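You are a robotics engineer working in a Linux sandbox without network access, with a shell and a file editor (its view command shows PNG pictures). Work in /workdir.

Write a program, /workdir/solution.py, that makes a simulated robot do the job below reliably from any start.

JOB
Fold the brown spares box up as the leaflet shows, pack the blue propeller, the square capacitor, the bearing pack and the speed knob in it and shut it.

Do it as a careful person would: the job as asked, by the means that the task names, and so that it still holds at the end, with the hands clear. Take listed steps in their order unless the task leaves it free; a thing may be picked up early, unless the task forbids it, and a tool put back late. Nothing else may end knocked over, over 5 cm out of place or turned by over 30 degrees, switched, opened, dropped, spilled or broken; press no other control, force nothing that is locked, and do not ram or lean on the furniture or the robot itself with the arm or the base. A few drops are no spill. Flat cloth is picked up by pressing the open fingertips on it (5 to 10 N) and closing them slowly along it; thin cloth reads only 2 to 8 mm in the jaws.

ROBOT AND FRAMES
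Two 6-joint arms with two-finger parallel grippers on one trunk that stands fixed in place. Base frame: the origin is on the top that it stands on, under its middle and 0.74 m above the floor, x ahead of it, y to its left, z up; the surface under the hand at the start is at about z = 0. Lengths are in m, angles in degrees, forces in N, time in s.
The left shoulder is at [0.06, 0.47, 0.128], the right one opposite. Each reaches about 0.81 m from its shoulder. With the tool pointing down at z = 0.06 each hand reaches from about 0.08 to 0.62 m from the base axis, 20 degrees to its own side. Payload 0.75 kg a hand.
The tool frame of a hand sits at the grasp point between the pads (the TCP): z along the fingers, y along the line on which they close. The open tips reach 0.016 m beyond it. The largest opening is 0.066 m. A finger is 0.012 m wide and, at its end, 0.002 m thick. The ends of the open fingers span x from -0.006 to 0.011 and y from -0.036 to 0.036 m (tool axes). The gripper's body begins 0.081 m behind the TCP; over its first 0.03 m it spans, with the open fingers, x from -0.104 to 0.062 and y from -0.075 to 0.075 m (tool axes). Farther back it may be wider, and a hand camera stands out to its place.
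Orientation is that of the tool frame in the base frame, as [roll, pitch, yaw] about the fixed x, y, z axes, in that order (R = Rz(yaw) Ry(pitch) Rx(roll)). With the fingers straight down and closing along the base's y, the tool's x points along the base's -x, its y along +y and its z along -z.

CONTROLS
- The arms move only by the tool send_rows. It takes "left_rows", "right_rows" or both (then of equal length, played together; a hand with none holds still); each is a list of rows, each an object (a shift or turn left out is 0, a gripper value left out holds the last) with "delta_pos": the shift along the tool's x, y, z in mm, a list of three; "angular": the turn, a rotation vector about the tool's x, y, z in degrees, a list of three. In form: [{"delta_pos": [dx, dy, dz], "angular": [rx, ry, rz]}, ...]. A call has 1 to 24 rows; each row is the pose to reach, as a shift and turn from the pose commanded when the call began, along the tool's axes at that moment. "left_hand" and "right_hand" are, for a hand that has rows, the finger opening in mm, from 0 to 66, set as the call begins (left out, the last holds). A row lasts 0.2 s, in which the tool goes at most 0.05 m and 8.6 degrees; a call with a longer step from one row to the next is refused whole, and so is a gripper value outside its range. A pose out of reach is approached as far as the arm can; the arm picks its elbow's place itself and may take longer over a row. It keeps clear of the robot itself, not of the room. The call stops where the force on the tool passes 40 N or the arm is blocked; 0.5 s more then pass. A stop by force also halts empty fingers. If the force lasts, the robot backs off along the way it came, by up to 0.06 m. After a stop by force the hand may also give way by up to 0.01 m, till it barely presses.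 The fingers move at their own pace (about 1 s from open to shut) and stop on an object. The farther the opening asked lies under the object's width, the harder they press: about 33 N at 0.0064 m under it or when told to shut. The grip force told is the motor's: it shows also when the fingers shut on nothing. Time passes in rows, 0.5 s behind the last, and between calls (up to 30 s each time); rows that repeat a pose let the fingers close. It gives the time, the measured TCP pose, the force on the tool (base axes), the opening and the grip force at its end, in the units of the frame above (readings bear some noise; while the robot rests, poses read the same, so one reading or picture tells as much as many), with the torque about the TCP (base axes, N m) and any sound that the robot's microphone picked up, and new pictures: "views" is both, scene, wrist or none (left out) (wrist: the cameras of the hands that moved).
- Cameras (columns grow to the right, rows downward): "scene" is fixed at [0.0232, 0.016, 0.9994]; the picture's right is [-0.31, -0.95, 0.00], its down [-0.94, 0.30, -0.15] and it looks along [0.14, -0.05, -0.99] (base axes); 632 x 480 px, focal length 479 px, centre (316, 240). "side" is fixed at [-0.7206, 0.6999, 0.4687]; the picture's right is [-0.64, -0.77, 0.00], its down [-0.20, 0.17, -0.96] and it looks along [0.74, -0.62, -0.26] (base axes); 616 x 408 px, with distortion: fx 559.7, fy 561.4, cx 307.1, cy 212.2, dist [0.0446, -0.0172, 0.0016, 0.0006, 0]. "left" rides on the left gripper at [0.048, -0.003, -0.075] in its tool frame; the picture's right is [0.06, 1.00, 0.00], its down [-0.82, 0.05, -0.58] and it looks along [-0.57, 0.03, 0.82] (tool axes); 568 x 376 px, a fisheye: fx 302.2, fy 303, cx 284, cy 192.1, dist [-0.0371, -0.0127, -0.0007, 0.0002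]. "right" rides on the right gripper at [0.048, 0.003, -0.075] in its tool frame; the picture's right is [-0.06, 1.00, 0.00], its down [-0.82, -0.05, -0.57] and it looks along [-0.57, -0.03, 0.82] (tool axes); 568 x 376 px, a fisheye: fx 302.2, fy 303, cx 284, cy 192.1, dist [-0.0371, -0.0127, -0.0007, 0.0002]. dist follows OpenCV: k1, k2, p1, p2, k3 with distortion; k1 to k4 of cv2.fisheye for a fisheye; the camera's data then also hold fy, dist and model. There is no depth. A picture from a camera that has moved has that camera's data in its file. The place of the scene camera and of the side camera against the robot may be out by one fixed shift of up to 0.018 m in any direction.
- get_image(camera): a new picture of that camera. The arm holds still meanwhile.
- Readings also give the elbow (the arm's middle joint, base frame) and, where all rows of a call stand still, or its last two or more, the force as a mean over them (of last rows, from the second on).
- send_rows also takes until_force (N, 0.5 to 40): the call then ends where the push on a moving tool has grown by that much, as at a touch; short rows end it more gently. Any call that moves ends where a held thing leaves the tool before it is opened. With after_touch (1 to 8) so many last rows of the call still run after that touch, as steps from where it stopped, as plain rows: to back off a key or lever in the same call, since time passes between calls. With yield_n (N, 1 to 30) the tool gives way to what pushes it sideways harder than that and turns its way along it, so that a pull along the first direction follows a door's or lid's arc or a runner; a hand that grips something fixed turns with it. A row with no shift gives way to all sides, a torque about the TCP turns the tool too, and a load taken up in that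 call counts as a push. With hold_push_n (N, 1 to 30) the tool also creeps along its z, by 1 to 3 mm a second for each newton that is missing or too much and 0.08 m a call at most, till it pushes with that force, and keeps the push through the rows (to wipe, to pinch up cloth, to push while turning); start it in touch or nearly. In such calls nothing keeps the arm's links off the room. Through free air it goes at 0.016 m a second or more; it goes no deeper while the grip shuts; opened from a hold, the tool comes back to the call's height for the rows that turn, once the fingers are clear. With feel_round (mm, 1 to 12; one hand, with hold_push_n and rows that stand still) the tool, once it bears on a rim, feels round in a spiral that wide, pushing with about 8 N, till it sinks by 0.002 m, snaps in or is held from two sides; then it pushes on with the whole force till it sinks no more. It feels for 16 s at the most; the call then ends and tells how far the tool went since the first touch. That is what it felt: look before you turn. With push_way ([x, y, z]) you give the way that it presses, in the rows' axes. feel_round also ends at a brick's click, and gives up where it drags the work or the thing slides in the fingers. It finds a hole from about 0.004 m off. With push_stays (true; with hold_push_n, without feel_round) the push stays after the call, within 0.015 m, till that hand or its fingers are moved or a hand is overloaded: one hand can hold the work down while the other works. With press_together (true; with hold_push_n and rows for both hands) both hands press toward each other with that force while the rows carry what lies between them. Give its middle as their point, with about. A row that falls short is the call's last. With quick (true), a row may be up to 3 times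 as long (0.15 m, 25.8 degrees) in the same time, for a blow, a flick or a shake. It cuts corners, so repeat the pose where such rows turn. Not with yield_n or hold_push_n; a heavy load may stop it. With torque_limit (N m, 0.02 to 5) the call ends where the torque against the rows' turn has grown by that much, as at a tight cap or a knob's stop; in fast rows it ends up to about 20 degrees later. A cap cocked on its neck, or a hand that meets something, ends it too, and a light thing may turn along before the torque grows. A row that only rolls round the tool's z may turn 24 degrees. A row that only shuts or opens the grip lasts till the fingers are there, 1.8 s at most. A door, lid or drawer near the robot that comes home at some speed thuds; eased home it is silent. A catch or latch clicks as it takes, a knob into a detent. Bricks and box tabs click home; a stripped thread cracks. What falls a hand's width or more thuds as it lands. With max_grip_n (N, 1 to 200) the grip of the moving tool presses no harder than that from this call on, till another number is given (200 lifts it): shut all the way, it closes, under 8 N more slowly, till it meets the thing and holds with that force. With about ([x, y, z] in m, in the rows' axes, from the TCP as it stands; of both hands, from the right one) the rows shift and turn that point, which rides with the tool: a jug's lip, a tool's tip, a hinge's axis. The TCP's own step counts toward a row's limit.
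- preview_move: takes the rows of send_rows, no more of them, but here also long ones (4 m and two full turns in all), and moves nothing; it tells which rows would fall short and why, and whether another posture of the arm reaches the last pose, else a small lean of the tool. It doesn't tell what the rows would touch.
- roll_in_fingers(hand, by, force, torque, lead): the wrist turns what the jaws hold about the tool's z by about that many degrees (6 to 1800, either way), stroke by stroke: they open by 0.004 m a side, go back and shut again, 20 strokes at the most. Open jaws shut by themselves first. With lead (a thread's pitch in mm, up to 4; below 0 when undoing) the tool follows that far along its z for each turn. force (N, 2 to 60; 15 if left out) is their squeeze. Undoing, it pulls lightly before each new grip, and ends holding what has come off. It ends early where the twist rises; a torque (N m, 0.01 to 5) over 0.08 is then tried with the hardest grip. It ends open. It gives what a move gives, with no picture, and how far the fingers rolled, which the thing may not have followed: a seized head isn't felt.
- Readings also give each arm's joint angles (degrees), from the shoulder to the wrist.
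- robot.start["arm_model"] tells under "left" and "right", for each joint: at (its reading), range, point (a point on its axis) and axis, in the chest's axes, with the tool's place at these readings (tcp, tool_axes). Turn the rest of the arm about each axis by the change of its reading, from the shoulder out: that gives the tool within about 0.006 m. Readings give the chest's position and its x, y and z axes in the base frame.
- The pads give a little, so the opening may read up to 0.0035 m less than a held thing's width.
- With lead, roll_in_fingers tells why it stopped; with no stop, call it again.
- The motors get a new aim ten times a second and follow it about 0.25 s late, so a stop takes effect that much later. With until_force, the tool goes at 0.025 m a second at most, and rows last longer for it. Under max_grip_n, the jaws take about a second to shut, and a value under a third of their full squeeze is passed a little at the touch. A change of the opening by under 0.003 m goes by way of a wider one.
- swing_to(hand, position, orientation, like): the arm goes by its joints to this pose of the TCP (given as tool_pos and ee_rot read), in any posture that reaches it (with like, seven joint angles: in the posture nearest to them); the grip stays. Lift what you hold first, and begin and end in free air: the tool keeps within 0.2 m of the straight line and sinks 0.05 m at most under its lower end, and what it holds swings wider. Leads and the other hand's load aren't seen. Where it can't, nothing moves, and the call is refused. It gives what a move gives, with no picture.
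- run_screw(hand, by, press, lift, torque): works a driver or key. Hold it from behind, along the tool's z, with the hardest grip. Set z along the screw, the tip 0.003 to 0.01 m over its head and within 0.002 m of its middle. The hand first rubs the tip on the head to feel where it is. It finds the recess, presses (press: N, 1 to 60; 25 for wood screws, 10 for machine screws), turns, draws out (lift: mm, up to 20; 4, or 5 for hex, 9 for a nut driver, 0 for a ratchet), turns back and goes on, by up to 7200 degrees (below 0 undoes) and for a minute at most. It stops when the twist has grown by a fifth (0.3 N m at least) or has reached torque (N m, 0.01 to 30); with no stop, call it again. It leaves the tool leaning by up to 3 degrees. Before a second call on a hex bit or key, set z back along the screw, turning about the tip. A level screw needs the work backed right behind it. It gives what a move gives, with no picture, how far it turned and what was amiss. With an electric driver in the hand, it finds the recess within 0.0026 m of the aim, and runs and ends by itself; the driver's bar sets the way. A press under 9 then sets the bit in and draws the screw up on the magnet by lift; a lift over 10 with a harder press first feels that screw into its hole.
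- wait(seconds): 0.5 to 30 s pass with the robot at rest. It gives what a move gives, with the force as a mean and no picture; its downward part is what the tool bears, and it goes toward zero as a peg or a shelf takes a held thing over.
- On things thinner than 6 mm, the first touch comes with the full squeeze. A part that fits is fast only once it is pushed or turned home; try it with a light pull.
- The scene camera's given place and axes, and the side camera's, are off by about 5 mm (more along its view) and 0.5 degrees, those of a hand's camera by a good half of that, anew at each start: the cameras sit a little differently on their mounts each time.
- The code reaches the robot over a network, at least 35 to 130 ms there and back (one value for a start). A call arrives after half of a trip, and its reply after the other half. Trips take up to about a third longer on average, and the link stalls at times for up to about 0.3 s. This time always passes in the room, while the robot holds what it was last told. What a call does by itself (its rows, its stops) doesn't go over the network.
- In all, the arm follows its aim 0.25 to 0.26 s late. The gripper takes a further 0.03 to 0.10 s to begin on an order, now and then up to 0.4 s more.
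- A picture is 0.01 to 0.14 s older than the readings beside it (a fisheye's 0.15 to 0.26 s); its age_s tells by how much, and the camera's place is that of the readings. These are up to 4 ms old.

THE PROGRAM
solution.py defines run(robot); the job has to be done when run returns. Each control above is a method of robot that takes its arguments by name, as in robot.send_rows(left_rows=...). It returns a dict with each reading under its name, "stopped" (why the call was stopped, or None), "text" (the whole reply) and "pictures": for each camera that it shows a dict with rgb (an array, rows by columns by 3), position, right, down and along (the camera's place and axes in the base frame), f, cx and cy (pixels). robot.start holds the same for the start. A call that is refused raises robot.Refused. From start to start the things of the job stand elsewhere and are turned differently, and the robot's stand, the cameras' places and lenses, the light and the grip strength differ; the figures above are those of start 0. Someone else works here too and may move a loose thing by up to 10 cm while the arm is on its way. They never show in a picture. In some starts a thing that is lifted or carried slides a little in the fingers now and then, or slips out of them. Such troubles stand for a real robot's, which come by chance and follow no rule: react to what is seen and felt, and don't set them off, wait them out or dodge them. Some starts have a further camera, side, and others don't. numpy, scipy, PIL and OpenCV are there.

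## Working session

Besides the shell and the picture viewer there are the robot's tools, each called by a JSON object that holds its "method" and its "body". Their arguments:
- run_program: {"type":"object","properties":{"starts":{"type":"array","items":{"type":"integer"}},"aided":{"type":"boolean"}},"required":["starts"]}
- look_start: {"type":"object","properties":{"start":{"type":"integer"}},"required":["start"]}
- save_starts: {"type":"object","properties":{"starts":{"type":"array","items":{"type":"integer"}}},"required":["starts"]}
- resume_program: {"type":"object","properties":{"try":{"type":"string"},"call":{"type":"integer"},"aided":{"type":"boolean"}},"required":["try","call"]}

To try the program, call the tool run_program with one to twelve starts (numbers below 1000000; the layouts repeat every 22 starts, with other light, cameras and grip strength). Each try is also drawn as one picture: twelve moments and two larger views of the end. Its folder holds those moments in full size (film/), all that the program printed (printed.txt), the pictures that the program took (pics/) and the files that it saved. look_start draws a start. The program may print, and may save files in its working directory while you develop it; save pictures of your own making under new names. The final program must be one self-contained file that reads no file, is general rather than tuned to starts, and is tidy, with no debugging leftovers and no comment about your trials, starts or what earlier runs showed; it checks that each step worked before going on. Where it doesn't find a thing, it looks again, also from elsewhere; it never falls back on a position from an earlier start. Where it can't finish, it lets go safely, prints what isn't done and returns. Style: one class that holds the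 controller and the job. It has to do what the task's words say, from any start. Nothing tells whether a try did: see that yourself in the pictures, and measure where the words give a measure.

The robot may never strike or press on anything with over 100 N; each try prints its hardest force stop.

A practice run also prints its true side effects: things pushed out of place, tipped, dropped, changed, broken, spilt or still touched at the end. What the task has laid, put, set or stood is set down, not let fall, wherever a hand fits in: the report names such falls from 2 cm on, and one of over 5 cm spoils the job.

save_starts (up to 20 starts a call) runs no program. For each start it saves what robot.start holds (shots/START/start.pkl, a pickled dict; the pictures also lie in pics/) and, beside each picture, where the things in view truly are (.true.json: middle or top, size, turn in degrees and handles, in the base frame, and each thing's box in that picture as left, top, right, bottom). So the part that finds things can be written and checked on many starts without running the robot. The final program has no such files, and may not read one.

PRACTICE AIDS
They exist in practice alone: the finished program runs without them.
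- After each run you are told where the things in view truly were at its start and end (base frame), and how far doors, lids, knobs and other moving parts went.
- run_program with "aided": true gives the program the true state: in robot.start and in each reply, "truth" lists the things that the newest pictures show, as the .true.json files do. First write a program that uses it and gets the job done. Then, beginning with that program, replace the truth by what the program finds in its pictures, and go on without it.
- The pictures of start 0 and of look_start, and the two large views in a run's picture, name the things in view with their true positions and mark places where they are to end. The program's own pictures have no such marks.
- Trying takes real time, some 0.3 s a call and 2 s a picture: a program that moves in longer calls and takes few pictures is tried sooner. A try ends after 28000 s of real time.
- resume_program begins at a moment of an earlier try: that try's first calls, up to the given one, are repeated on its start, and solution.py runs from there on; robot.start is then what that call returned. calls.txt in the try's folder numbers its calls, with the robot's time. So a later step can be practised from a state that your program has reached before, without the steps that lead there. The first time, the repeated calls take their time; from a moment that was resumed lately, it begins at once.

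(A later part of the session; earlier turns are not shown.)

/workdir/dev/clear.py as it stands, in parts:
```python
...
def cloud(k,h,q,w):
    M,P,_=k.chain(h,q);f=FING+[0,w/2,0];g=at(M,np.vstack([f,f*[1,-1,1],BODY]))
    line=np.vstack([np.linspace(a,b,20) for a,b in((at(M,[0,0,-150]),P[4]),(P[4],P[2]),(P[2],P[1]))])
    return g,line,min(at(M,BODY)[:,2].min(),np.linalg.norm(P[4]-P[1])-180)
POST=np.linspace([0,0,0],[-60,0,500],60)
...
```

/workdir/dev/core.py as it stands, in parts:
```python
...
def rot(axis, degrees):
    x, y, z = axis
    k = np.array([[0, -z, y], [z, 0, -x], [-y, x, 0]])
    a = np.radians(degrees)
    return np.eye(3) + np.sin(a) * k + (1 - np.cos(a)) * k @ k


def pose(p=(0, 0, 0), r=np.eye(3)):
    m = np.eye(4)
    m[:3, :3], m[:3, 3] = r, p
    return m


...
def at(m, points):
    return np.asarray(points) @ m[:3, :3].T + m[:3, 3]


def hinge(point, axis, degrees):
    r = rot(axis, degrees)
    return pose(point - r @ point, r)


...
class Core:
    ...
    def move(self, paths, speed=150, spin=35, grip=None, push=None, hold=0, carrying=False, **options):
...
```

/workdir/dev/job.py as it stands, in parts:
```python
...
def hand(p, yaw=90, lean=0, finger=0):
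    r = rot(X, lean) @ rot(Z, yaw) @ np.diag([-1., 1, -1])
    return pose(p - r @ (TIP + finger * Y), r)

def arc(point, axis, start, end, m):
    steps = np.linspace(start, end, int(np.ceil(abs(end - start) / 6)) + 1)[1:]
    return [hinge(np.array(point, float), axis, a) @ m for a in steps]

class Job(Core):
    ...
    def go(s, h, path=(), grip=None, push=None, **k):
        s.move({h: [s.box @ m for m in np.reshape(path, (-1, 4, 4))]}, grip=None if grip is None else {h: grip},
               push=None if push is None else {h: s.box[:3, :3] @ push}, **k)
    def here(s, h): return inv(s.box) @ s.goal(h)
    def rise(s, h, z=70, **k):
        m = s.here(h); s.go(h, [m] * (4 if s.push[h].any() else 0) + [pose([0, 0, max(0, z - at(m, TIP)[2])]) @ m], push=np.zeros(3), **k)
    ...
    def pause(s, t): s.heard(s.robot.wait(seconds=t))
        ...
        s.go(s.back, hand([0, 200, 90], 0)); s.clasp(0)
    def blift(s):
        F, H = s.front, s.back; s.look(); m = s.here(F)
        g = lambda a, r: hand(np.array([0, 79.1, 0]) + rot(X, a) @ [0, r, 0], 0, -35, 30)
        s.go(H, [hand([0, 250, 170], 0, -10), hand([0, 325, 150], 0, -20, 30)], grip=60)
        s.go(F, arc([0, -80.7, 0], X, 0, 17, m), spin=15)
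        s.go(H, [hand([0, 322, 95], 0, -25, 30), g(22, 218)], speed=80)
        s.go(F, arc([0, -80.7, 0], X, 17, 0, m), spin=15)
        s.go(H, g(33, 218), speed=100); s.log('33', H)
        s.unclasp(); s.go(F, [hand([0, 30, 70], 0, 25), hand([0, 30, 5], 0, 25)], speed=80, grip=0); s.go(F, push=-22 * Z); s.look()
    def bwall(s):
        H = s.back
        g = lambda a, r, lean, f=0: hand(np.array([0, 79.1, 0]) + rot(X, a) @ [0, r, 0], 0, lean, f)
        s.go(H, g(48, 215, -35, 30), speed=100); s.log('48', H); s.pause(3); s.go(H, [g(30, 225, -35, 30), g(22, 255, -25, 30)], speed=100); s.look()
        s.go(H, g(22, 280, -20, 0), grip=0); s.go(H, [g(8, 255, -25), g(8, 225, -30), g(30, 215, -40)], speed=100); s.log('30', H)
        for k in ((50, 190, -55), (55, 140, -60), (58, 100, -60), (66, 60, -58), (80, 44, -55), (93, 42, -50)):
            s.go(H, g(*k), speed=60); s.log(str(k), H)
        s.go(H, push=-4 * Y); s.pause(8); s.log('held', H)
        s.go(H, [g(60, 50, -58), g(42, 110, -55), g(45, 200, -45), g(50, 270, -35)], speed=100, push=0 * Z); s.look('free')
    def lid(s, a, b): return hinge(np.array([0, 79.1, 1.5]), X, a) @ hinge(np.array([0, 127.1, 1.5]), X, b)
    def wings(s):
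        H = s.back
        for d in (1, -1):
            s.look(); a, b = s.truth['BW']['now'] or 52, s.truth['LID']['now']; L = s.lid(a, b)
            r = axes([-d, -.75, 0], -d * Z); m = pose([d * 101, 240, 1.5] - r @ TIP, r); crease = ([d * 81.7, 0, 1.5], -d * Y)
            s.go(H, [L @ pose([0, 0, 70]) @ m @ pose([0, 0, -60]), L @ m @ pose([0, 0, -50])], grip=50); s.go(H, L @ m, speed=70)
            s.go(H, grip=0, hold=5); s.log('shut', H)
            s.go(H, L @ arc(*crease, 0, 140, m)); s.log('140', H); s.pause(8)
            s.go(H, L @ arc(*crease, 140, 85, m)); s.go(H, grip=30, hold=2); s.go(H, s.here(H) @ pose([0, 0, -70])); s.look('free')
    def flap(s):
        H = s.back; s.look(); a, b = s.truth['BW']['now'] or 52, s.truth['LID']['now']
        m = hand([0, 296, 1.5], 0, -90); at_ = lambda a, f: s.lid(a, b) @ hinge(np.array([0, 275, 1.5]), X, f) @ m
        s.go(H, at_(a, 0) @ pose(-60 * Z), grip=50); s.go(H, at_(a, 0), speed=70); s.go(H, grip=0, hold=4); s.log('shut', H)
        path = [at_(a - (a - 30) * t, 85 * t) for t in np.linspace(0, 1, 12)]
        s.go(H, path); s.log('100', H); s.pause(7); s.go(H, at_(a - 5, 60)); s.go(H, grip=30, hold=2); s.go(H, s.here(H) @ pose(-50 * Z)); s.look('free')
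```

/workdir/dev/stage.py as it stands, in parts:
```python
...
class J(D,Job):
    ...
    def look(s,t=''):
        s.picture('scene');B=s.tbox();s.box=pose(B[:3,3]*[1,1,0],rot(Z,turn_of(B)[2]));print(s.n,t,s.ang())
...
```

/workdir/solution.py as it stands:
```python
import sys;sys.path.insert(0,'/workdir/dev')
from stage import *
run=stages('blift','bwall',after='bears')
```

{"method": "resume_program", "body": {"try": "038_start2", "call": 253, "aided": true}}

```text
start 2: the program ran to its end; ended at 384 s after 13 calls; force stops 1, the hardest at 44 N; side effects: spares box front is still touched; spares box inner is still touched; spares box lid is still touched; spares box flap is still touched; picture: runs/039_start2/film.png
truly, at the start (base frame, m): brown spares box middle [0.233, -0.007, 0.002], turned -15.0 degrees; blue propeller middle [0.119, -0.202, 0.011], turned 91.0 degrees; brown spares box inside top [0.233, -0.006, 0.003], turned -15.0 degrees; square capacitor middle [0.235, -0.353, 0.009], turned -11.0 degrees; bearing pack middle [0.166, -0.294, 0.009], turned 126.0 degrees; speed knob middle [0.279, -0.294, 0.009], turned 113.0 degrees; brown spares box lid flap middle [0.307, 0.278, 0.002], turned to 0.0 degrees (shut 90.0, open 0.0); brown spares box inner wall middle [0.193, -0.16, 0.002], turned to -0.0 degrees (shut 90.0, open 0.0); brown spares box right front ear middle [0.313, -0.137, 0.002], turned to -0.0 degrees (shut 90.0, open 0.0); brown spares box wall top middle [0.2, -0.134, 0.002], turned to -0.0 degrees (shut 90.0, open 0.0); brown spares box front wall middle [0.206, -0.107, 0.002], turned to -0.0 degrees (shut 90.0, open 0.0); brown spares box lid middle [0.283, 0.188, 0.002], turned to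 -0.0 degrees (shut 90.0, open 0.0); brown spares box right lid wing middle [0.381, 0.165, 0.002], turned to 0.0 degrees (shut 90.0, open 0.0); brown spares box left lid wing middle [0.187, 0.216, 0.002], turned to 0.0 degrees (shut 90.0, open 0.0)
truly, at the end (base frame, m): brown spares box middle [0.182, 0.103, 0.002], turned 2.0 degrees; blue propeller middle [0.329, -0.391, 0.015], turned 89.0 degrees; brown spares box inside top [0.182, 0.104, 0.003], turned 2.0 degrees; square capacitor middle [0.298, -0.423, 0.009], turned -16.0 degrees; bearing pack middle [0.169, -0.297, 0.009], turned 127.0 degrees; speed knob middle [0.279, -0.294, 0.009], turned 113.0 degrees; brown spares box wall top middle [0.185, 0.026, 0.051], turned to 70.1 degrees (shut 90.0, open 0.0); brown spares box inner wall middle [0.185, 0.032, 0.028], turned to 105.3 degrees (shut 90.0, open 0.0); brown spares box front wall middle [0.185, 0.023, 0.026], turned to 89.5 degrees (shut 90.0, open 0.0); brown spares box lid middle [0.177, 0.249, 0.097], turned to 35.9 degrees (shut 90.0, open 0.0); brown spares box lid flap middle [0.175, 0.29, 0.18], turned to -19.3 degrees (shut 90.0, open 0.0); brown spares box left front ear middle [0.127, 0.024, 0.026], turned to 89.6 degrees (shut 90.0, open 0.0); brown spares box right lid wing middle [0.277, 0.254, 0.099], turned to 0.4 degrees (shut 90.0, open 0.0); brown spares box left lid wing middle [0.076, 0.247, 0.099], turned to 0.2 degrees (shut 90.0, open 0.0); brown spares box right side middle [0.269, 0.106, 0.026], turned to 88.3 degrees (shut 90.0, open 0.0); brown spares box left side middle [0.095, 0.099, 0.026], turned to 88.3 degrees (shut 90.0, open 0.0)
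truly, parts that move: brown spares box lid flap turns from 90 (shut) to 0 (open) degrees: 0 at the start, -20.7 to 2.4 on the way, -19.3 at the end; brown spares box inner wall turns from 90 (shut) to 0 (open) degrees: -0 at the start, -0 to 118.5 on the way, 105.3 at the end; brown spares box right front ear turns from 90 (shut) to 0 (open) degrees: -0 at the start, -0 to -0 on the way, -0 at the end; brown spares box wall top turns from 90 (shut) to 0 (open) degrees: -0 at the start, -0 to 90.4 on the way, 70.1 at the end; brown spares box front wall turns from 90 (shut) to 0 (open) degrees: -0 at the start, -0 to 90.5 on the way, 89.5 at the end; brown spares box lid turns from 90 (shut) to 0 (open) degrees: -0 at the start, -0.4 to 36.5 on the way, 35.9 at the end; brown spares box right lid wing turns from 90 (shut) to 0 (open) degrees: 0 at the start, 0 to 0.4 on the way, 0.4 at the end; brown spares box left lid wing turns from 90 (shut) to 0 (open) degrees: 0 at the start, 0 to 0.2 on the way, 0.2 at the end
```

```bash
cd /workdir && tools/o | sed 's/ IW=9.?\?//; s/ .BE=9[1-4]?\?//g'
```

```text
== 039_start2
254  box [183.   -9.1   0. ] 0.8 t0
261 t=376 33 l tip [  3.1 239.9 133.2] err [-0.2  2.2 -3.2] F [ 0.8  1.3 -4.3] w 60.0 box [182.4 -11.7   0.3] 1.3 t1 FL=2 LID=14 BW=21
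   TEXT 266 ['stopped in row 3 (right hand): the force on the tool passed its limit at 44 N (the readings are from after the stop); the commanded pose is now the measured one'] [-0.1, 2.5, 2.2] [0.5, 1.7, 3.2]
^^^^^^^^^^^
  File "/workdir/dev/job.py", line 15, in go
    s.move({h: [s.box @ m for m in np.reshape(path, (-1, 4, 4))]}, grip=None if grip is None else {h: grip},
    ~~~~~~^^^^^^^^^^^^^^^^^^^^^^^^^^^^^^^^^^^^^^^^^^^^^^^^^^^^^^^^^^^^^^^^^^^^^^^^^^^^^^^^^^^^^^^^^^^^^^^^^^
           push=None if push is None else {h: s.box[:3, :3] @ push}, **k)
           ^^^^^^^^^^^^^^^^^^^^^^^^^^^^^^^^^^^^^^^^^^^^^^^^^^^^^^^^^^^^^^
  File "/workdir/dev/core.py", line 219, in move
    raise Trouble(stop or "a pose was out of reach")
core.Trouble: stopped in row 3 (right hand): the force on the tool passed its limit at 44 N (the readings are from after the stop); the commanded pose is now the measured one

03:50:26
```

```bash
cd /workdir && python3 - <<'E'
p='dev/job.py';s=open(p).read()
s=s.replace("s.go(H, g(33, 218), speed=100); s.log('33', H)","s.go(H, [g(33, 218), g(40, 218)], speed=100); s.log('40', H); s.go(H, g(50, 218), speed=100); s.log('50', H); s.pause(3); s.go(H, [g(30, 225), g(26, 255)], speed=100); s.look()")
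s=s.replace("        s.go(H, g(48, 215, -35, 30), speed=100); s.log('48', H); s.pause(3); s.go(H, [g(30, 225, -35, 30), g(22, 255, -25, 30)], speed=100); s.look()\n","")
open(p,'w').write(s)
E
tools/s "'blift','bwall',after='bears'"
```

```text
CLOSE arms/post/table [222.8 120.    0.6] [('bwall', 123)]
dry ok
```

{"method": "resume_program", "body": {"try": "038_start2", "call": 253, "aided": true}}

```text
start 2: the program ran to its end; ended at 395 s after 22 calls; force stops 0; side effects: spares box is still touched; picture: runs/040_start2/film.png
truly, at the start (base frame, m): brown spares box middle [0.233, -0.007, 0.002], turned -15.0 degrees; blue propeller middle [0.119, -0.202, 0.011], turned 91.0 degrees; brown spares box inside top [0.233, -0.006, 0.003], turned -15.0 degrees; square capacitor middle [0.235, -0.353, 0.009], turned -11.0 degrees; bearing pack middle [0.166, -0.294, 0.009], turned 126.0 degrees; speed knob middle [0.279, -0.294, 0.009], turned 113.0 degrees; brown spares box lid flap middle [0.307, 0.278, 0.002], turned to 0.0 degrees (shut 90.0, open 0.0); brown spares box inner wall middle [0.193, -0.16, 0.002], turned to -0.0 degrees (shut 90.0, open 0.0); brown spares box right front ear middle [0.313, -0.137, 0.002], turned to -0.0 degrees (shut 90.0, open 0.0); brown spares box wall top middle [0.2, -0.134, 0.002], turned to -0.0 degrees (shut 90.0, open 0.0); brown spares box front wall middle [0.206, -0.107, 0.002], turned to -0.0 degrees (shut 90.0, open 0.0); brown spares box lid middle [0.283, 0.188, 0.002], turned to -0.0 degrees (shut 90.0, open 0.0); brown spares box right lid wing middle [0.381, 0.165, 0.002], turned to 0.0 degrees (shut 90.0, open 0.0); brown spares box left lid wing middle [0.187, 0.216, 0.002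], turned to 0.0 degrees (shut 90.0, open 0.0)
truly, at the end (base frame, m): brown spares box middle [0.182, -0.009, 0.001], turned 2.0 degrees; blue propeller middle [0.329, -0.391, 0.015], turned 89.0 degrees; brown spares box inside top [0.182, -0.008, 0.003], turned 2.0 degrees; square capacitor middle [0.298, -0.423, 0.009], turned -16.0 degrees; bearing pack middle [0.169, -0.297, 0.009], turned 127.0 degrees; speed knob middle [0.279, -0.294, 0.009], turned 113.0 degrees; brown spares box lid flap middle [0.174, 0.283, 0.033], turned to 1.3 degrees (shut 90.0, open 0.0); brown spares box right back ear middle [0.24, 0.066, 0.026], turned to 93.9 degrees (shut 90.0, open 0.0); brown spares box left back ear middle [0.12, 0.063, 0.026], turned to 93.3 degrees (shut 90.0, open 0.0); brown spares box back wall middle [0.179, 0.094, 0.005], turned to 9.8 degrees (shut 90.0, open 0.0); brown spares box right side middle [0.269, -0.007, 0.026], turned to 89.6 degrees (shut 90.0, open 0.0); brown spares box left side middle [0.095, -0.012, 0.026], turned to 89.4 degrees (shut 90.0, open 0.0); brown spares box inner wall middle [0.184, -0.082, 0.026], turned to 91.9 degrees (shut 90.0, open 0.0); brown spares box front wall middle [0.184, -0.089, 0.026], turned to 89.4 degrees (shut 90.0, open 0.0); brown spares box wall top middle [0.184, -0.085, 0.05], turned to 87.2 degrees (shut 90.0, open 0.0); brown spares box left front ear middle [0.126, -0.087, 0.026], turned to 89.6 degrees (shut 90.0, open 0.0)
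truly, parts that move: brown spares box lid flap turns from 90 (shut) to 0 (open) degrees: 0 at the start, 0 to 2.5 on the way, 1.3 at the end; brown spares box inner wall turns from 90 (shut) to 0 (open) degrees: -0 at the start, -0 to 92.4 on the way, 91.9 at the end; brown spares box right front ear turns from 90 (shut) to 0 (open) degrees: -0 at the start, -0 to 90 on the way, 90 at the end; brown spares box wall top turns from 90 (shut) to 0 (open) degrees: -0 at the start, -0 to 88.2 on the way, 87.2 at the end; brown spares box front wall turns from 90 (shut) to 0 (open) degrees: -0 at the start, -0 to 90.5 on the way, 89.4 at the end; brown spares box lid turns from 90 (shut) to 0 (open) degrees: -0 at the start, -1.9 to 14.2 on the way, -1.8 at the end; brown spares box right lid wing turns from 90 (shut) to 0 (open) degrees: 0 at the start, 0 to 0.4 on the way, 0.4 at the end; brown spares box left lid wing turns from 90 (shut) to 0 (open) degrees: 0 at the start, 0 to 0.2 on the way, 0.2 at the end
```

```bash
cd /workdir && tools/o | sed 's/ IW=9.?\?//; s/ .BE=9[1-4]?\?//g'
```

```text
== 040_start2
254  box [183.   -9.1  -0. ] 0.8 t0
261 t=376 40 l tip [  3.1 224.1 154. ] err [-0.2  2.3 -3.8] F [-1.2  3.4 -2.8] w 60.0 box [182.1 -11.5   0. ] 1.4 t0 FL=2 LID=14 BW=28
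264 t=377 50 l tip [  3.3 197.  180.9] err [ 0.   2.  -3.8] F [-0.1  4.2 -1.7] w 60.1 box [182.1 -11.6   0. ] 1.4 t0 FL=2 LID=14 BW=37
267  box [182.1 -11.3   0. ] 1.4 t0 LID=-2 BW=9
273  box [182.   -9.3  -1. ] 1.6 t0 WT=87 LID=-2? BW=10
== DONE blift at call 273
   TEXT 275 ["left hand out of reach, approached as far as the arm can: row 5 (row 5: the arm would meet the robot's body; short by 0.014 m and 2.0 degrees)"] [0.4, -2.1, 3.0] [1.1, 4.0, 28.5]
15, -40)], speed=100); s.log('30', H)
                                         ~~~~^^^^^^^^^^^^^^^^^^^^^^^^^^^^^^^^^^^^^^^^^^^^^^^^^^^^^^^^^^^^^^^^^
  File "/workdir/dev/job.py", line 15, in go
    s.move({h: [s.box @ m for m in np.reshape(path, (-1, 4, 4))]}, grip=None if grip is None else {h: grip},
    ~~~~~~^^^^^^^^^^^^^^^^^^^^^^^^^^^^^^^^^^^^^^^^^^^^^^^^^^^^^^^^^^^^^^^^^^^^^^^^^^^^^^^^^^^^^^^^^^^^^^^^^^
           push=None if push is None else {h: s.box[:3, :3] @ push}, **k)
           ^^^^^^^^^^^^^^^^^^^^^^^^^^^^^^^^^^^^^^^^^^^^^^^^^^^^^^^^^^^^^^
  File "/workdir/dev/core.py", line 219, in move
    raise Trouble(stop or "a pose was out of reach")
core.Trouble: a pose was out of reach

03:51:45
```

```bash
cd /workdir && python3 - <<'E'
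p='dev/job.py';s=open(p).read()
a=s.index("    def blift(s):");b=s.index("    def lid(s, a, b)")
s=s[:a]+'''    def bwall(s):
        F, H = s.front, s.back; s.look(); m = s.here(F)
        g = lambda a, r, lean: hand(np.array([0, 79.1, 0]) + rot(X, a) @ [0, r, 0], 0, lean)
        s.go(F, push=0 * Z); s.go(F, pose(-45 * Y) @ m, speed=50); s.go(F, push=-10 * Z); s.look(); m = s.here(F)
        s.go(H, [hand([0, 250, 170], 0, -10), hand([0, 330, 150], 0, -25)], grip=0)
        s.go(F, arc([0, -80.7, 0], X, 0, 20, m), spin=15)
        s.go(H, [hand([0, 325, 85], 0, -35), g(20, 215, -50)], speed=80)
        s.go(F, arc([0, -80.7, 0], X, 20, 0, m), spin=15); s.log('down', H)
        for k in ((35, 212, -58), (52, 205, -62), (56, 150, -62), (64, 100, -60), (80, 60, -55), (93, 48, -50)):
            s.go(H, g(*k), speed=60); s.log(str(k), H)
        s.go(H, push=-3 * Y); s.pause(8); s.log('held', H)
        s.go(H, [g(60, 55, -58), g(42, 110, -55), g(45, 200, -45), g(50, 270, -35)], speed=100, push=0 * Z); s.look('free')
'''+s[b:]
open(p,'w').write(s)
E
sed -i 's/P\[1\])-180/P[1])-200/' dev/clear.py; tools/s "'bwall','wings','flap',after='bears'"; python3 tools/dry.py 2 185 -55 0
```

```text
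CLOSE arms/post/table [354.  182.1 -37.1] [('bwall', 117)]
CLOSE arms/post/table [308.1 156.2 -37.1] [('bwall', 118)]
CLOSE arms/post/table [270.3 156.2 -26.1] [('bwall', 120)]
CLOSE arms/post/table [223.9 156.2  -0.4] [('bwall', 120)]
dry ok
CLOSE arms/post/table [326.8 184.3 -29.8] [('bwall', 117)]
CLOSE arms/post/table [280.1 156.2 -29.8] [('bwall', 118)]
CLOSE arms/post/table [240.3 156.2 -18.4] [('bwall', 120)]
CLOSE arms/post/table [ 61.6  -4.7 111.8] [('wings', 131)]
dry ok
```

{"method": "resume_program", "body": {"try": "038_start2", "call": 253, "aided": true}}

```text
start 2: the program ran to its end; ended at 405 s after 36 calls; force stops 0; side effects: spares box front is still touched; spares box inner is still touched; picture: runs/041_start2/film.png
truly, at the start (base frame, m): brown spares box middle [0.233, -0.007, 0.002], turned -15.0 degrees; blue propeller middle [0.119, -0.202, 0.011], turned 91.0 degrees; brown spares box inside top [0.233, -0.006, 0.003], turned -15.0 degrees; square capacitor middle [0.235, -0.353, 0.009], turned -11.0 degrees; bearing pack middle [0.166, -0.294, 0.009], turned 126.0 degrees; speed knob middle [0.279, -0.294, 0.009], turned 113.0 degrees; brown spares box lid flap middle [0.307, 0.278, 0.002], turned to 0.0 degrees (shut 90.0, open 0.0); brown spares box inner wall middle [0.193, -0.16, 0.002], turned to -0.0 degrees (shut 90.0, open 0.0); brown spares box right front ear middle [0.313, -0.137, 0.002], turned to -0.0 degrees (shut 90.0, open 0.0); brown spares box wall top middle [0.2, -0.134, 0.002], turned to -0.0 degrees (shut 90.0, open 0.0); brown spares box front wall middle [0.206, -0.107, 0.002], turned to -0.0 degrees (shut 90.0, open 0.0); brown spares box lid middle [0.283, 0.188,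 0.002], turned to -0.0 degrees (shut 90.0, open 0.0); brown spares box right lid wing middle [0.381, 0.165, 0.002], turned to 0.0 degrees (shut 90.0, open 0.0); brown spares box left lid wing middle [0.187, 0.216, 0.002], turned to 0.0 degrees (shut 90.0, open 0.0)
truly, at the end (base frame, m): brown spares box middle [0.184, -0.059, 0.002], turned 1.0 degrees; blue propeller middle [0.329, -0.391, 0.015], turned 89.0 degrees; brown spares box inside top [0.184, -0.057, 0.003], turned 1.0 degrees; square capacitor middle [0.298, -0.423, 0.009], turned -16.0 degrees; bearing pack middle [0.169, -0.297, 0.009], turned 127.0 degrees; speed knob middle [0.279, -0.294, 0.009], turned 113.0 degrees; brown spares box wall top middle [0.186, -0.134, 0.05], turned to 88.4 degrees (shut 90.0, open 0.0); brown spares box inner wall middle [0.186, -0.131, 0.026], turned to 92.2 degrees (shut 90.0, open 0.0); brown spares box front wall middle [0.186, -0.138, 0.026], turned to 90.5 degrees (shut 90.0, open 0.0); brown spares box left front ear middle [0.128, -0.136, 0.026], turned to 90.0 degrees (shut 90.0, open 0.0); brown spares box right side middle [0.271, -0.058, 0.026], turned to 89.6 degrees (shut 90.0, open 0.0); brown spares box lid flap middle [0.182, 0.101, 0.17], turned to -11.1 degrees (shut 90.0, open 0.0); brown spares box left side middle [0.098, -0.061, 0.026], turned to 89.4 degrees (shut 90.0, open 0.0); brown spares box right back ear middle [0.243, 0.016, 0.026], turned to 94.0 degrees (shut 90.0, open 0.0); brown spares box left back ear middle [0.123, 0.014, 0.026], turned to 93.3 degrees (shut 90.0, open 0.0); brown spares box back wall middle [0.183, 0.044, 0.004], turned to 4.8 degrees (shut 90.0, open 0.0)
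truly, parts that move: brown spares box lid flap turns from 90 (shut) to 0 (open) degrees: 0 at the start, -11.1 to 3 on the way, -11.1 at the end; brown spares box inner wall turns from 90 (shut) to 0 (open) degrees: -0 at the start, -0 to 92.4 on the way, 92.2 at the end; brown spares box right front ear turns from 90 (shut) to 0 (open) degrees: -0 at the start, -0 to 90 on the way, 90 at the end; brown spares box wall top turns from 90 (shut) to 0 (open) degrees: -0 at the start, -0 to 88.4 on the way, 88.4 at the end; brown spares box front wall turns from 90 (shut) to 0 (open) degrees: -0 at the start, -0 to 90.5 on the way, 90.5 at the end; brown spares box lid turns from 90 (shut) to 0 (open) degrees: -0 at the start, -0.3 to 130.8 on the way, 130.8 at the end; brown spares box right lid wing turns from 90 (shut) to 0 (open) degrees: 0 at the start, 0 to 0.4 on the way, 0.3 at the end; brown spares box left lid wing turns from 90 (shut) to 0 (open) degrees: 0 at the start, 0 to 0.2 on the way, 0.2 at the end
```

```bash
cd /workdir && tools/o | sed 's/ IW=9.?\?//; s/ .BE=9[1-4]?\?//g'
```

```text
== 041_start2
254  box [183.   -9.1  -0. ] 0.8 t0
258  box [184.4 -55.   -0. ] 1.2 t0
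264 t=380 down l tip [  3.2 283.   72.3] err [-0.1  1.4 -1.6] F [ 2.1 -1.   0.6] w 0.0 box [183.4 -57.3   0.4] 1.5 t1 FL=2 LID=11 BW=13
267 t=382 (35, 212, -58) l tip [  2.  254.7 118.8] err [-1.3  1.5 -3.1] F [ 0.2  1.6 -3.9] w 0.0 box [183.4 -57.    0.3] 1.6 t1 FL=3 LID=21 BW=18
270 t=384 (52, 205, -62) l tip [  3.2 207.5 158.5] err [-0.1  1.7 -3.4] F [-2.8  4.3 -1.6] w 0.0 box [183.4 -56.6  -0. ] 1.5 t0 FL=3 LID=36 BW=23
273 t=386 (56, 150, -62) l tip [  3.6 165.4 122.8] err [ 0.3  1.9 -1.9] F [-2.5  4.5 -0.1] w 0.0 box [183.4 -56.6  -0. ] 1.6 t0 LID=56 BW=14
276 t=388 (64, 100, -60) l tip [  4.1 125.3  88. ] err [ 0.8  1.9 -2.1] F [-1.3  5.7  2. ] w 0.0 box [183.5 -57.    0. ] 1.6 t0 LID=75 BW=14
279 t=390 (80, 60, -55) l tip [ 4.2 90.3 59.9] err [0.9 0.3 0.4] F [-0.7  5.1  2.8] w 0.0 box [183.4 -57.1   0. ] 1.6 t0 LID=116 BW=8
282 t=391 (93, 48, -50) l tip [ 5.1 79.5 49.5] err [1.8 2.4 1.2] F [-4.7 18.5 12. ] w 0.0 box [184.2 -58.5   0. ] 1.1 t0 LID=130 BW=5
286 t=401 held l tip [ 5.5 77.3 49.5] err [2.2 0.3 1.2] F [-2.  15.8  7.5] w 0.0 box [184.5 -59.3   0. ] 1.0 t0 LID=131 BW=6
288 free box [184.6 -59.1   0. ] 1.1 t0 FL=-11 LID=131? BW=5
== DONE bwall at call 288
289  box [184.6 -59.1   0. ] 1.1 t0 FL=-11 LID=131? BW=5
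^^^^^^^^^^^^^^^^^^^^^^^^^^^^^^^^^^^^^^^^^^^^^^^^^^^^^^^^^^^^^^^^^^^^
  File "/workdir/dev/job.py", line 15, in go
    s.move({h: [s.box @ m for m in np.reshape(path, (-1, 4, 4))]}, grip=None if grip is None else {h: grip},
    ~~~~~~^^^^^^^^^^^^^^^^^^^^^^^^^^^^^^^^^^^^^^^^^^^^^^^^^^^^^^^^^^^^^^^^^^^^^^^^^^^^^^^^^^^^^^^^^^^^^^^^^^
           push=None if push is None else {h: s.box[:3, :3] @ push}, **k)
           ^^^^^^^^^^^^^^^^^^^^^^^^^^^^^^^^^^^^^^^^^^^^^^^^^^^^^^^^^^^^^^
  File "/workdir/dev/core.py", line 194, in move
    raise Trouble(f"the {h} hand cannot reach {m[:3, 3].round()} {new.round()}")
core.Trouble: the left hand cannot reach [290.  16. 120.] [ 53.  61.  17.  29. 130.  79.]

03:53:31
```

```bash
cd /workdir
python3 - <<'E'
p='dev/job.py';s=open(p).read()
a=s.index("    def bwall(s):");b=s.index("    def lid(s, a, b)")
s=s[:a]+'''    def bwall(s):
        F, H = s.front, s.back; s.look(); m = s.here(F)
        tilt = lambda t: hinge(np.array([0, -80.7, 0]), X, t)
        g = lambda t, a, lag=0: tilt(t) @ s.lid(a, 0) @ hand([0, 296, 1.5], 0, -90 - lag)
        way = lambda a: rot(X, a) @ Y
        s.go(F, push=0 * Z); s.go(F, pose(-20 * Y) @ m, speed=50); s.go(F, push=-10 * Z); s.look(); m = s.here(F)
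        s.go(H, [hand([0, 250, 170], 0, -10), g(34, -2) @ pose(-45 * Z)], grip=66)
        s.go(F, arc([0, -80.7, 0], X, 0, 34, m), spin=20); s.log('tilt')
        s.go(H, g(34, -2), speed=60); s.go(H, grip=0, hold=5); s.log('grip', H)
        s.go(F, push=0 * Z); s.go(F, grip=30, hold=1); s.go(F, s.here(F) @ pose(-40 * Z)); s.log('free')
        p = lambda t, z: tilt(t) @ hand([0, 25, z], 0, 25 - t * .6)
        s.go(F, p(34, 60), grip=0); s.go(F, p(34, 5), speed=60)
        ts = np.linspace(34, 0, 7)
        s.move({F: [s.box @ p(t, 3) for t in ts], H: [s.box @ g(t, (34 - t) * 1.3) for t in ts]}, speed=50, push={F: s.box[:3, :3] @ [0, -3, -12], H: s.box[:3, :3] @ way(45) * 5})
        s.go(F, push=-25 * Z); s.log('down', H); s.look()
        for a in (60, 78, 96): s.go(H, [g(0, a - 9, 8), g(0, a, 8)], push=6 * way(a + 15)); s.log(a, H)
        s.pause(8); s.go(H, [g(0, a) for a in (85, 75, 65, 55)], push=0 * Z); s.go(H, grip=50, hold=2); s.go(H, s.here(H) @ pose(-50 * Z)); s.look('free')
'''+s[b:]
s=s.replace("a, b = s.truth['BW']['now'] or 52, s.truth['LID']['now']","a, b = 50, 0")
open(p,'w').write(s)
E
tools/s "'bwall','wings','flap',after='bears'"
```

```text
dry ok
```

{"method": "resume_program", "body": {"try": "038_start2", "call": 253, "aided": true}}

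```text
start 2: the program ran to its end; ended at 491 s after 81 calls; force stops 0; side effects: spares box is still touched; picture: runs/042_start2/film.png
truly, at the start (base frame, m): brown spares box middle [0.233, -0.007, 0.002], turned -15.0 degrees; blue propeller middle [0.119, -0.202, 0.011], turned 91.0 degrees; brown spares box inside top [0.233, -0.006, 0.003], turned -15.0 degrees; square capacitor middle [0.235, -0.353, 0.009], turned -11.0 degrees; bearing pack middle [0.166, -0.294, 0.009], turned 126.0 degrees; speed knob middle [0.279, -0.294, 0.009], turned 113.0 degrees; brown spares box lid flap middle [0.307, 0.278, 0.002], turned to 0.0 degrees (shut 90.0, open 0.0); brown spares box inner wall middle [0.193, -0.16, 0.002], turned to -0.0 degrees (shut 90.0, open 0.0); brown spares box right front ear middle [0.313, -0.137, 0.002], turned to -0.0 degrees (shut 90.0, open 0.0); brown spares box wall top middle [0.2, -0.134, 0.002], turned to -0.0 degrees (shut 90.0, open 0.0); brown spares box front wall middle [0.206, -0.107, 0.002], turned to -0.0 degrees (shut 90.0, open 0.0); brown spares box lid middle [0.283, 0.188, 0.002], turned to -0.0 degrees (shut 90.0, open 0.0); brown spares box right lid wing middle [0.381, 0.165, 0.002], turned to 0.0 degrees (shut 90.0, open 0.0); brown spares box left lid wing middle [0.187, 0.216, 0.002], turned to 0.0 degrees (shut 90.0, open 0.0)
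truly, at the end (base frame, m): brown spares box middle [0.181, -0.019, 0.001], turned 3.0 degrees; blue propeller middle [0.329, -0.391, 0.015], turned 89.0 degrees; brown spares box inside top [0.181, -0.018, 0.003], turned 3.0 degrees; square capacitor middle [0.298, -0.423, 0.009], turned -16.0 degrees; bearing pack middle [0.169, -0.297, 0.009], turned 127.0 degrees; speed knob middle [0.279, -0.294, 0.009], turned 113.0 degrees; brown spares box lid flap middle [0.168, 0.197, 0.158], turned to 46.8 degrees (shut 90.0, open 0.0); brown spares box inner wall middle [0.185, -0.091, 0.026], turned to 92.0 degrees (shut 90.0, open 0.0); brown spares box right side middle [0.267, -0.014, 0.026], turned to 89.5 degrees (shut 90.0, open 0.0); brown spares box right back ear middle [0.236, 0.058, 0.026], turned to 93.9 degrees (shut 90.0, open 0.0); brown spares box front wall middle [0.185, -0.099, 0.026], turned to 89.4 degrees (shut 90.0, open 0.0); brown spares box left side middle [0.094, -0.024, 0.026], turned to 89.2 degrees (shut 90.0, open 0.0); brown spares box wall top middle [0.185, -0.095, 0.05], turned to 87.1 degrees (shut 90.0, open 0.0); brown spares box back wall middle [0.175, 0.079, 0.016], turned to 36.0 degrees (shut 90.0, open 0.0); brown spares box left back ear middle [0.117, 0.051, 0.026], turned to 93.2 degrees (shut 90.0, open 0.0); brown spares box lid middle [0.171, 0.149, 0.084], turned to 11.3 degrees (shut 90.0, open 0.0)
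truly, parts that move: brown spares box lid flap turns from 90 (shut) to 0 (open) degrees: 0 at the start, -12.4 to 81.9 on the way, 46.8 at the end; brown spares box inner wall turns from 90 (shut) to 0 (open) degrees: -0 at the start, -0 to 92.5 on the way, 92 at the end; brown spares box right front ear turns from 90 (shut) to 0 (open) degrees: -0 at the start, -0 to 89.6 on the way, 89.6 at the end; brown spares box wall top turns from 90 (shut) to 0 (open) degrees: -0 at the start, -0 to 88.2 on the way, 87.1 at the end; brown spares box front wall turns from 90 (shut) to 0 (open) degrees: -0 at the start, -0 to 89.5 on the way, 89.4 at the end; brown spares box lid turns from 90 (shut) to 0 (open) degrees: -0 at the start, -0.6 to 11.3 on the way, 11.3 at the end; brown spares box right lid wing turns from 90 (shut) to 0 (open) degrees: 0 at the start, 0 to 137 on the way, 81 at the end; brown spares box left lid wing turns from 90 (shut) to 0 (open) degrees: 0 at the start, 0 to 139.3 on the way, 82.4 at the end
```

```bash
cd /workdir && tools/o | sed 's/ IW=9.?\?//; s/ .BE=9[1-4]?\?//g'
```

```text
== 042_start2
254  box [183.   -9.1  -0. ] 0.8 t0
258  box [184.3 -30.6  -0. ] 1.2 t0
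262 t=376 tilt r tip [  1.3 -97.7  29.2] err [-0.6 -2.8 -3. ] F [2.6 4.4 5.5] w 8.5 box [183.  -47.   43.5] 1.4 t33 BW=-2
266 t=381 grip l tip [  3.7 235.4 203.6] err [ 0.4  0.  -2.2] F [ 1.2 -1.1  1.1] w 1.9 box [182.8 -47.4  43.7] 1.4 t33 BW=-2
271 t=384 free r tip [   2.6 -118.2   64. ] err [ 0.6 -0.9 -1.3] F [ 2.6  4.1 -1.3] w 29.5 box [182.7 -47.1  42.4] 1.5 t32 WT=87
277 t=392 down l tip [  4.6 236.3 153.4] err [1.3 1.3 0.3] F [-0.1  6.   5. ] w 1.9 box [182.9 -24.8  -1. ] 1.4 t0 FL=-7 WT=87 BW=21
278  box [182.9 -24.8  -1. ] 1.4 t0 FL=-7 WT=87 BW=21
281 t=393 60 l tip [  6.3 188.  189.8] err [ 3.   0.1 -0. ] F [-0.1  3.4 -6.5] w 1.9 box [183.  -24.5  -1. ] 1.5 t0 FL=-12 WT=87 BW=43
284 t=395 78 l tip [  5.3 125.1 215.5] err [2.  0.7 1.3] F [-0.4  5.2 -6.6] w 2.1 box [183.  -24.1  -1. ] 1.5 t0 FL=-12 WT=87 BW=63
287 t=397 96 l tip [  3.7  57.3 220. ] err [0.4 0.8 2.2] F [-1.7  9.1 -6.7] w 1.9 box [183. -24.  -1.] 1.4 t0 FL=-12 WT=87 BW=82
292 free box [182.9 -23.1  -1. ] 1.6 t0 WT=87 BW=40
== DONE bwall at call 292
293  box [182.9 -23.1  -1. ] 1.6 t0 WT=87 BW=40
298 t=418 shut l tip [102.8 181.7 122.2] err [-0.7  0.6 -0.8] F [ 6.4 -1.7 -0.4] w 1.9 box [183.  -22.8  -1. ] 1.5 t0 WT=87 BW=42
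301 t=424 140 l tip [ 72.6 175.  130.8] err [ 7.6  4.7 -1.2] F [ 6.3 -5.  -0.4] w 2.1 box [181.9 -21.4  -1. ] 2.4 t0 FL=-10 WT=87 LID=9 RW=136 BW=43
306 free box [181.6 -20.8  -1. ] 2.6 t0 WT=87 LID=8? RW=81 BW=40
307  box [181.6 -20.8  -1. ] 2.6 t0 WT=87 LID=8? RW=81 BW=40
312 t=447 shut l tip [-102.8  182.4  119. ] err [ 0.7  1.4 -4. ] F [-0.2  3.2  2.1] w 1.9 box [181.7 -20.7  -1. ] 2.6 t0 WT=87 LID=8? RW=81? BW=41
315 t=453 140 l tip [-57.9 173.1 126.7] err [ 7.1  2.7 -5.3] F [ 6.2 -4.4 -2. ] w 2.2 box [181.4 -20.3  -1. ] 2.9 t0 WT=87 LID=9 RW=81? LW=139 BW=41
320 free box [180.8 -19.7  -1. ] 3.3 t0 FL=-2? WT=87 LID=8? RW=81? LW=82? BW=40
== DONE wings at call 320
321  box [180.8 -19.7  -1. ] 3.3 t0 FL=-2? WT=87 LID=8? RW=81? LW=82? BW=40
326 t=476 shut l tip [  3.3 218.4 166.1] err [ 0.  -0.5 -2. ] F [0.1 2.2 3.2] w 1.9 box [180.8 -19.8  -1. ] 3.3 t0 FL=-2 WT=87 LID=8? RW=81? LW=82? BW=41
329 t=479 100 l tip [  3.8 238.9 118.1] err [ 0.5 -0.7 -0.9] F [ 0.2  2.8 -0.1] w 1.9 box [180.9 -19.6  -1. ] 3.2 t0 FL=82 WT=87 LID=10 RW=81? LW=82? BW=22
334 free box [180.9 -19.3  -1. ] 3.4 t0 FL=47 WT=87 LID=11? RW=81? LW=82? BW=36
== DONE flap at call 334
03:57:04
```

```bash
cd /workdir
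python3 - <<'E'
p='dev/job.py';s=open(p).read()
a=s.index("    def flap(s):")
s=s[:a]+'''    def flap(s):
        H = s.back; s.look(); a = 48
        panel = lambda a, f: s.lid(a, 0) @ hinge(np.array([0, 275, 1.5]), X, f)
        m = hand([0, 299, 1.5], 0, -90)
        s.go(H, panel(a, 0) @ m @ pose(-60 * Z), grip=50); s.go(H, panel(a, 0) @ m, speed=70); s.go(H, grip=0, hold=4)
        s.go(H, [panel(a - (a - 3) * t * t, 118 * t) @ m for t in np.linspace(0, 1, 14)]); s.log('118', H)
        g = lambda f, lean, w: hand(at(panel(1, f), [0, 304, 0]), 0, lean, w / 2)
        s.go(H, g(118, 20, 14), grip=14); s.go(H, g(118, -5, 60), grip=60, hold=2); s.log('open', H)
        s.go(H, [g(f, -15, 60) for f in (130, 142, 154, 165, 175)], speed=40, push=-8 * Z); s.log('175', H); s.pause(8)
        s.go(H, [g(f, -15, 60) for f in (150, 130)], speed=40, push=0 * Z)
        s.go(H, [s.lid(a, 0) @ g(120, -15 - a / 2, 60) for a in (10, 20, 30, 40, 55)]); s.go(H, s.here(H) @ pose(-50 * Z)); s.look('free')
    def shut(s):
        F, H = s.front, s.back
        g = lambda a, b, r, lean: hand(at(s.lid(a, b), [0, 127.1 + r, 0]), 0, lean)
        s.go(H, [hand([0, 300, 170], 0, -20), hand([0, 300, 40], 0, -20), g(12, 0, 135, -30)], grip=0)
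        s.go(H, [g(35, 5, 130, -50), g(60, 10, 125, -45), g(85, 12, 125, -35)], speed=100); s.log('up', H)
        s.go(H, [g(60, 10, 125, -45), g(35, 5, 130, -50)], speed=100); s.rise(F, 90); s.look()
        s.go(F, hand([0, -75, 80], 90, 50), grip=20); s.go(F, hand([0, -73, 55], 90, 50), speed=40); s.go(F, push=-12 * Z)
        s.go(H, [g(60, 10, 125, -45), g(88, 15, 125, -35), g(90, 35, 120, -30), g(90, 55, 115, -25)], speed=100); s.log('55', H)
        s.go(F, push=0 * Z); s.go(F, s.here(F) @ pose(-80 * Z)); s.log('off')
        for b in (68, 76, 83, 90): s.go(H, g(90, b, 115, -20), speed=30); s.log(b)
        s.go(H, push=-12 * Z); s.pause(10); s.log('held'); s.rise(H, 160); s.log('free'); s.pause(10); s.look()
'''
open(p,'w').write(s)
E
tools/s "'flap','shut',after='wings'"
```

```text
CLOSE arms/post/table [176.8 106.2   7.1] [('shut', 152)]
dry ok
```

{"method": "resume_program", "body": {"try": "042_start2", "call": 320, "aided": true}}

```text
start 2: the program ran to its end; ended at 504 s after 21 calls; force stops 1, the hardest at 46 N; side effects: spares box is still touched; spares box lid is still touched; picture: runs/043_start2/film.png
truly, at the start (base frame, m): brown spares box middle [0.233, -0.007, 0.002], turned -15.0 degrees; blue propeller middle [0.119, -0.202, 0.011], turned 91.0 degrees; brown spares box inside top [0.233, -0.006, 0.003], turned -15.0 degrees; square capacitor middle [0.235, -0.353, 0.009], turned -11.0 degrees; bearing pack middle [0.166, -0.294, 0.009], turned 126.0 degrees; speed knob middle [0.279, -0.294, 0.009], turned 113.0 degrees; brown spares box lid flap middle [0.307, 0.278, 0.002], turned to 0.0 degrees (shut 90.0, open 0.0); brown spares box inner wall middle [0.193, -0.16, 0.002], turned to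 -0.0 degrees (shut 90.0, open 0.0); brown spares box right front ear middle [0.313, -0.137, 0.002], turned to -0.0 degrees (shut 90.0, open 0.0); brown spares box wall top middle [0.2, -0.134, 0.002], turned to -0.0 degrees (shut 90.0, open 0.0); brown spares box front wall middle [0.206, -0.107, 0.002], turned to -0.0 degrees (shut 90.0, open 0.0); brown spares box lid middle [0.283, 0.188, 0.002], turned to -0.0 degrees (shut 90.0, open 0.0); brown spares box right lid wing middle [0.381, 0.165, 0.002], turned to 0.0 degrees (shut 90.0, open 0.0); brown spares box left lid wing middle [0.187, 0.216, 0.002], turned to 0.0 degrees (shut 90.0, open 0.0)
truly, at the end (base frame, m): brown spares box middle [0.182, -0.024, 0.002], turned 3.0 degrees; blue propeller middle [0.329, -0.391, 0.015], turned 89.0 degrees; brown spares box inside top [0.182, -0.022, 0.003], turned 3.0 degrees; square capacitor middle [0.298, -0.423, 0.009], turned -16.0 degrees; bearing pack middle [0.169, -0.297, 0.009], turned 127.0 degrees; speed knob middle [0.279, -0.294, 0.009], turned 113.0 degrees; brown spares box lid flap middle [0.168, 0.234, 0.069], turned to 103.0 degrees (shut 90.0, open 0.0); brown spares box inner wall middle [0.187, -0.096, 0.026], turned to 92.0 degrees (shut 90.0, open 0.0); brown spares box right side middle [0.269, -0.019, 0.026], turned to 89.5 degrees (shut 90.0, open 0.0); brown spares box right back ear middle [0.238, 0.053, 0.026], turned to 93.8 degrees (shut 90.0, open 0.0); brown spares box lid middle [0.171, 0.173, 0.03], turned to 8.5 degrees (shut 90.0, open 0.0); brown spares box left back ear middle [0.118, 0.047, 0.026], turned to 93.1 degrees (shut 90.0, open 0.0); brown spares box front wall middle [0.187, -0.103, 0.026], turned to 89.4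 degrees (shut 90.0, open 0.0); brown spares box left side middle [0.096, -0.029, 0.026], turned to 89.2 degrees (shut 90.0, open 0.0); brown spares box wall top middle [0.187, -0.1, 0.05], turned to 87.1 degrees (shut 90.0, open 0.0); brown spares box back wall middle [0.177, 0.079, 0.005], turned to 8.5 degrees (shut 90.0, open 0.0)
truly, parts that move: brown spares box lid flap turns from 90 (shut) to 0 (open) degrees: 0 at the start, -12.4 to 172 on the way, 103 at the end; brown spares box inner wall turns from 90 (shut) to 0 (open) degrees: -0 at the start, -0 to 92.5 on the way, 92 at the end; brown spares box right front ear turns from 90 (shut) to 0 (open) degrees: -0 at the start, -0 to 89.6 on the way, 89.6 at the end; brown spares box wall top turns from 90 (shut) to 0 (open) degrees: -0 at the start, -0 to 88.2 on the way, 87.1 at the end; brown spares box front wall turns from 90 (shut) to 0 (open) degrees: -0 at the start, -0 to 89.5 on the way, 89.4 at the end; brown spares box lid turns from 90 (shut) to 0 (open) degrees: -0 at the start, -0.6 to 12 on the way, 8.5 at the end; brown spares box right lid wing turns from 90 (shut) to 0 (open) degrees: 0 at the start, 0 to 137 on the way, 80.9 at the end; brown spares box left lid wing turns from 90 (shut) to 0 (open) degrees: 0 at the start, 0 to 139.3 on the way, 82.4 at the end
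```

```bash
cd /workdir && tools/o | sed 's/ IW=9.?\?//; s/ WT=8.?\?//; s/ .BE=9[1-4]?\?//g'
```

```text
== 043_start2
321  box [180.8 -19.7  -1. ] 3.3 t0 FL=-2? LID=8? RW=81? LW=82? BW=40
327 t=480 118 l tip [  4.6 261.   32. ] err [ 1.3 -1.1 -0.8] F [ 2.8 -2.9  2.1] w 1.9 box [180.8 -19.6  -1. ] 3.3 t0 FL=116 LID=3 RW=81? LW=82?
331 t=483 open l tip [  3.5 236.2  31.6] err [ 0.2  3.8 -2.6] F [-0.5 -1.8 -0.1] w 61.1 box [180.8 -19.5  -1. ] 3.3 t0 FL=107 LID=2 RW=81? LW=82 BW=2
334 t=485 175 l tip [  3.3 220.6  14.3] err [ 0.   3.3 -2.5] F [ 0.   2.  15.6] w 60.4 box [180.8 -19.4  -1. ] 3.3 t0 FL=172 RW=81 LW=82 BW=2
339 free box [181.  -19.7  -1. ] 3.3 t0 FL=126? LID=6 RW=81? LW=82? BW=7
== DONE flap at call 339
   TEXT 341 ['stopped in row 3 (right hand): the force on the tool passed its limit at 46 N (the readings are from after the stop); the commanded pose is now the measured one'] [1.2, 0.9, 0.7] [0.3, -0.9, 1.7]
^^^^^^^^^^^
  File "/workdir/dev/job.py", line 15, in go
    s.move({h: [s.box @ m for m in np.reshape(path, (-1, 4, 4))]}, grip=None if grip is None else {h: grip},
    ~~~~~~^^^^^^^^^^^^^^^^^^^^^^^^^^^^^^^^^^^^^^^^^^^^^^^^^^^^^^^^^^^^^^^^^^^^^^^^^^^^^^^^^^^^^^^^^^^^^^^^^^
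           push=None if push is None else {h: s.box[:3, :3] @ push}, **k)
           ^^^^^^^^^^^^^^^^^^^^^^^^^^^^^^^^^^^^^^^^^^^^^^^^^^^^^^^^^^^^^^
  File "/workdir/dev/core.py", line 219, in move
    raise Trouble(stop or "a pose was out of reach")
core.Trouble: stopped in row 3 (right hand): the force on the tool passed its limit at 46 N (the readings are from after the stop); the commanded pose is now the measured one

04:00:18
```

```bash
cd /workdir && python3 - <<'E'
p='dev/job.py';s=open(p).read()
s=s.replace("[hand([0, 300, 170], 0, -20), hand([0, 300, 40], 0, -20), g(12, 0, 135, -30)]","[hand([0, 300, 170], 0, -20), hand([0, 300, 20], 0, -20), g(6, 0, 135, -30)]")
open(p,'w').write(s)
E
tools/s "'shut',after='flap'"
```

```text
CLOSE arms/post/table [181.1 106.2 -25.4] [('shut', 152)]
CLOSE arms/post/table [ 82.1 106.2 -13.3] [('shut', 153)]
CLOSE arms/post/table [ 92.5 106.2 -10.8] [('shut', 154)]
CLOSE arms/post/table [163.1 111.8 -10.8] [('shut', 154), ('rise', 19)]
CLOSE arms/post/table [201.  126.5 -10.8] [('shut', 155)]
CLOSE arms/post/table [300.6 182.7 -10.8] [('shut', 155)]
CLOSE arms/post/table [302.1 182.7 -10.8] [('shut', 155)]
dry ok
```

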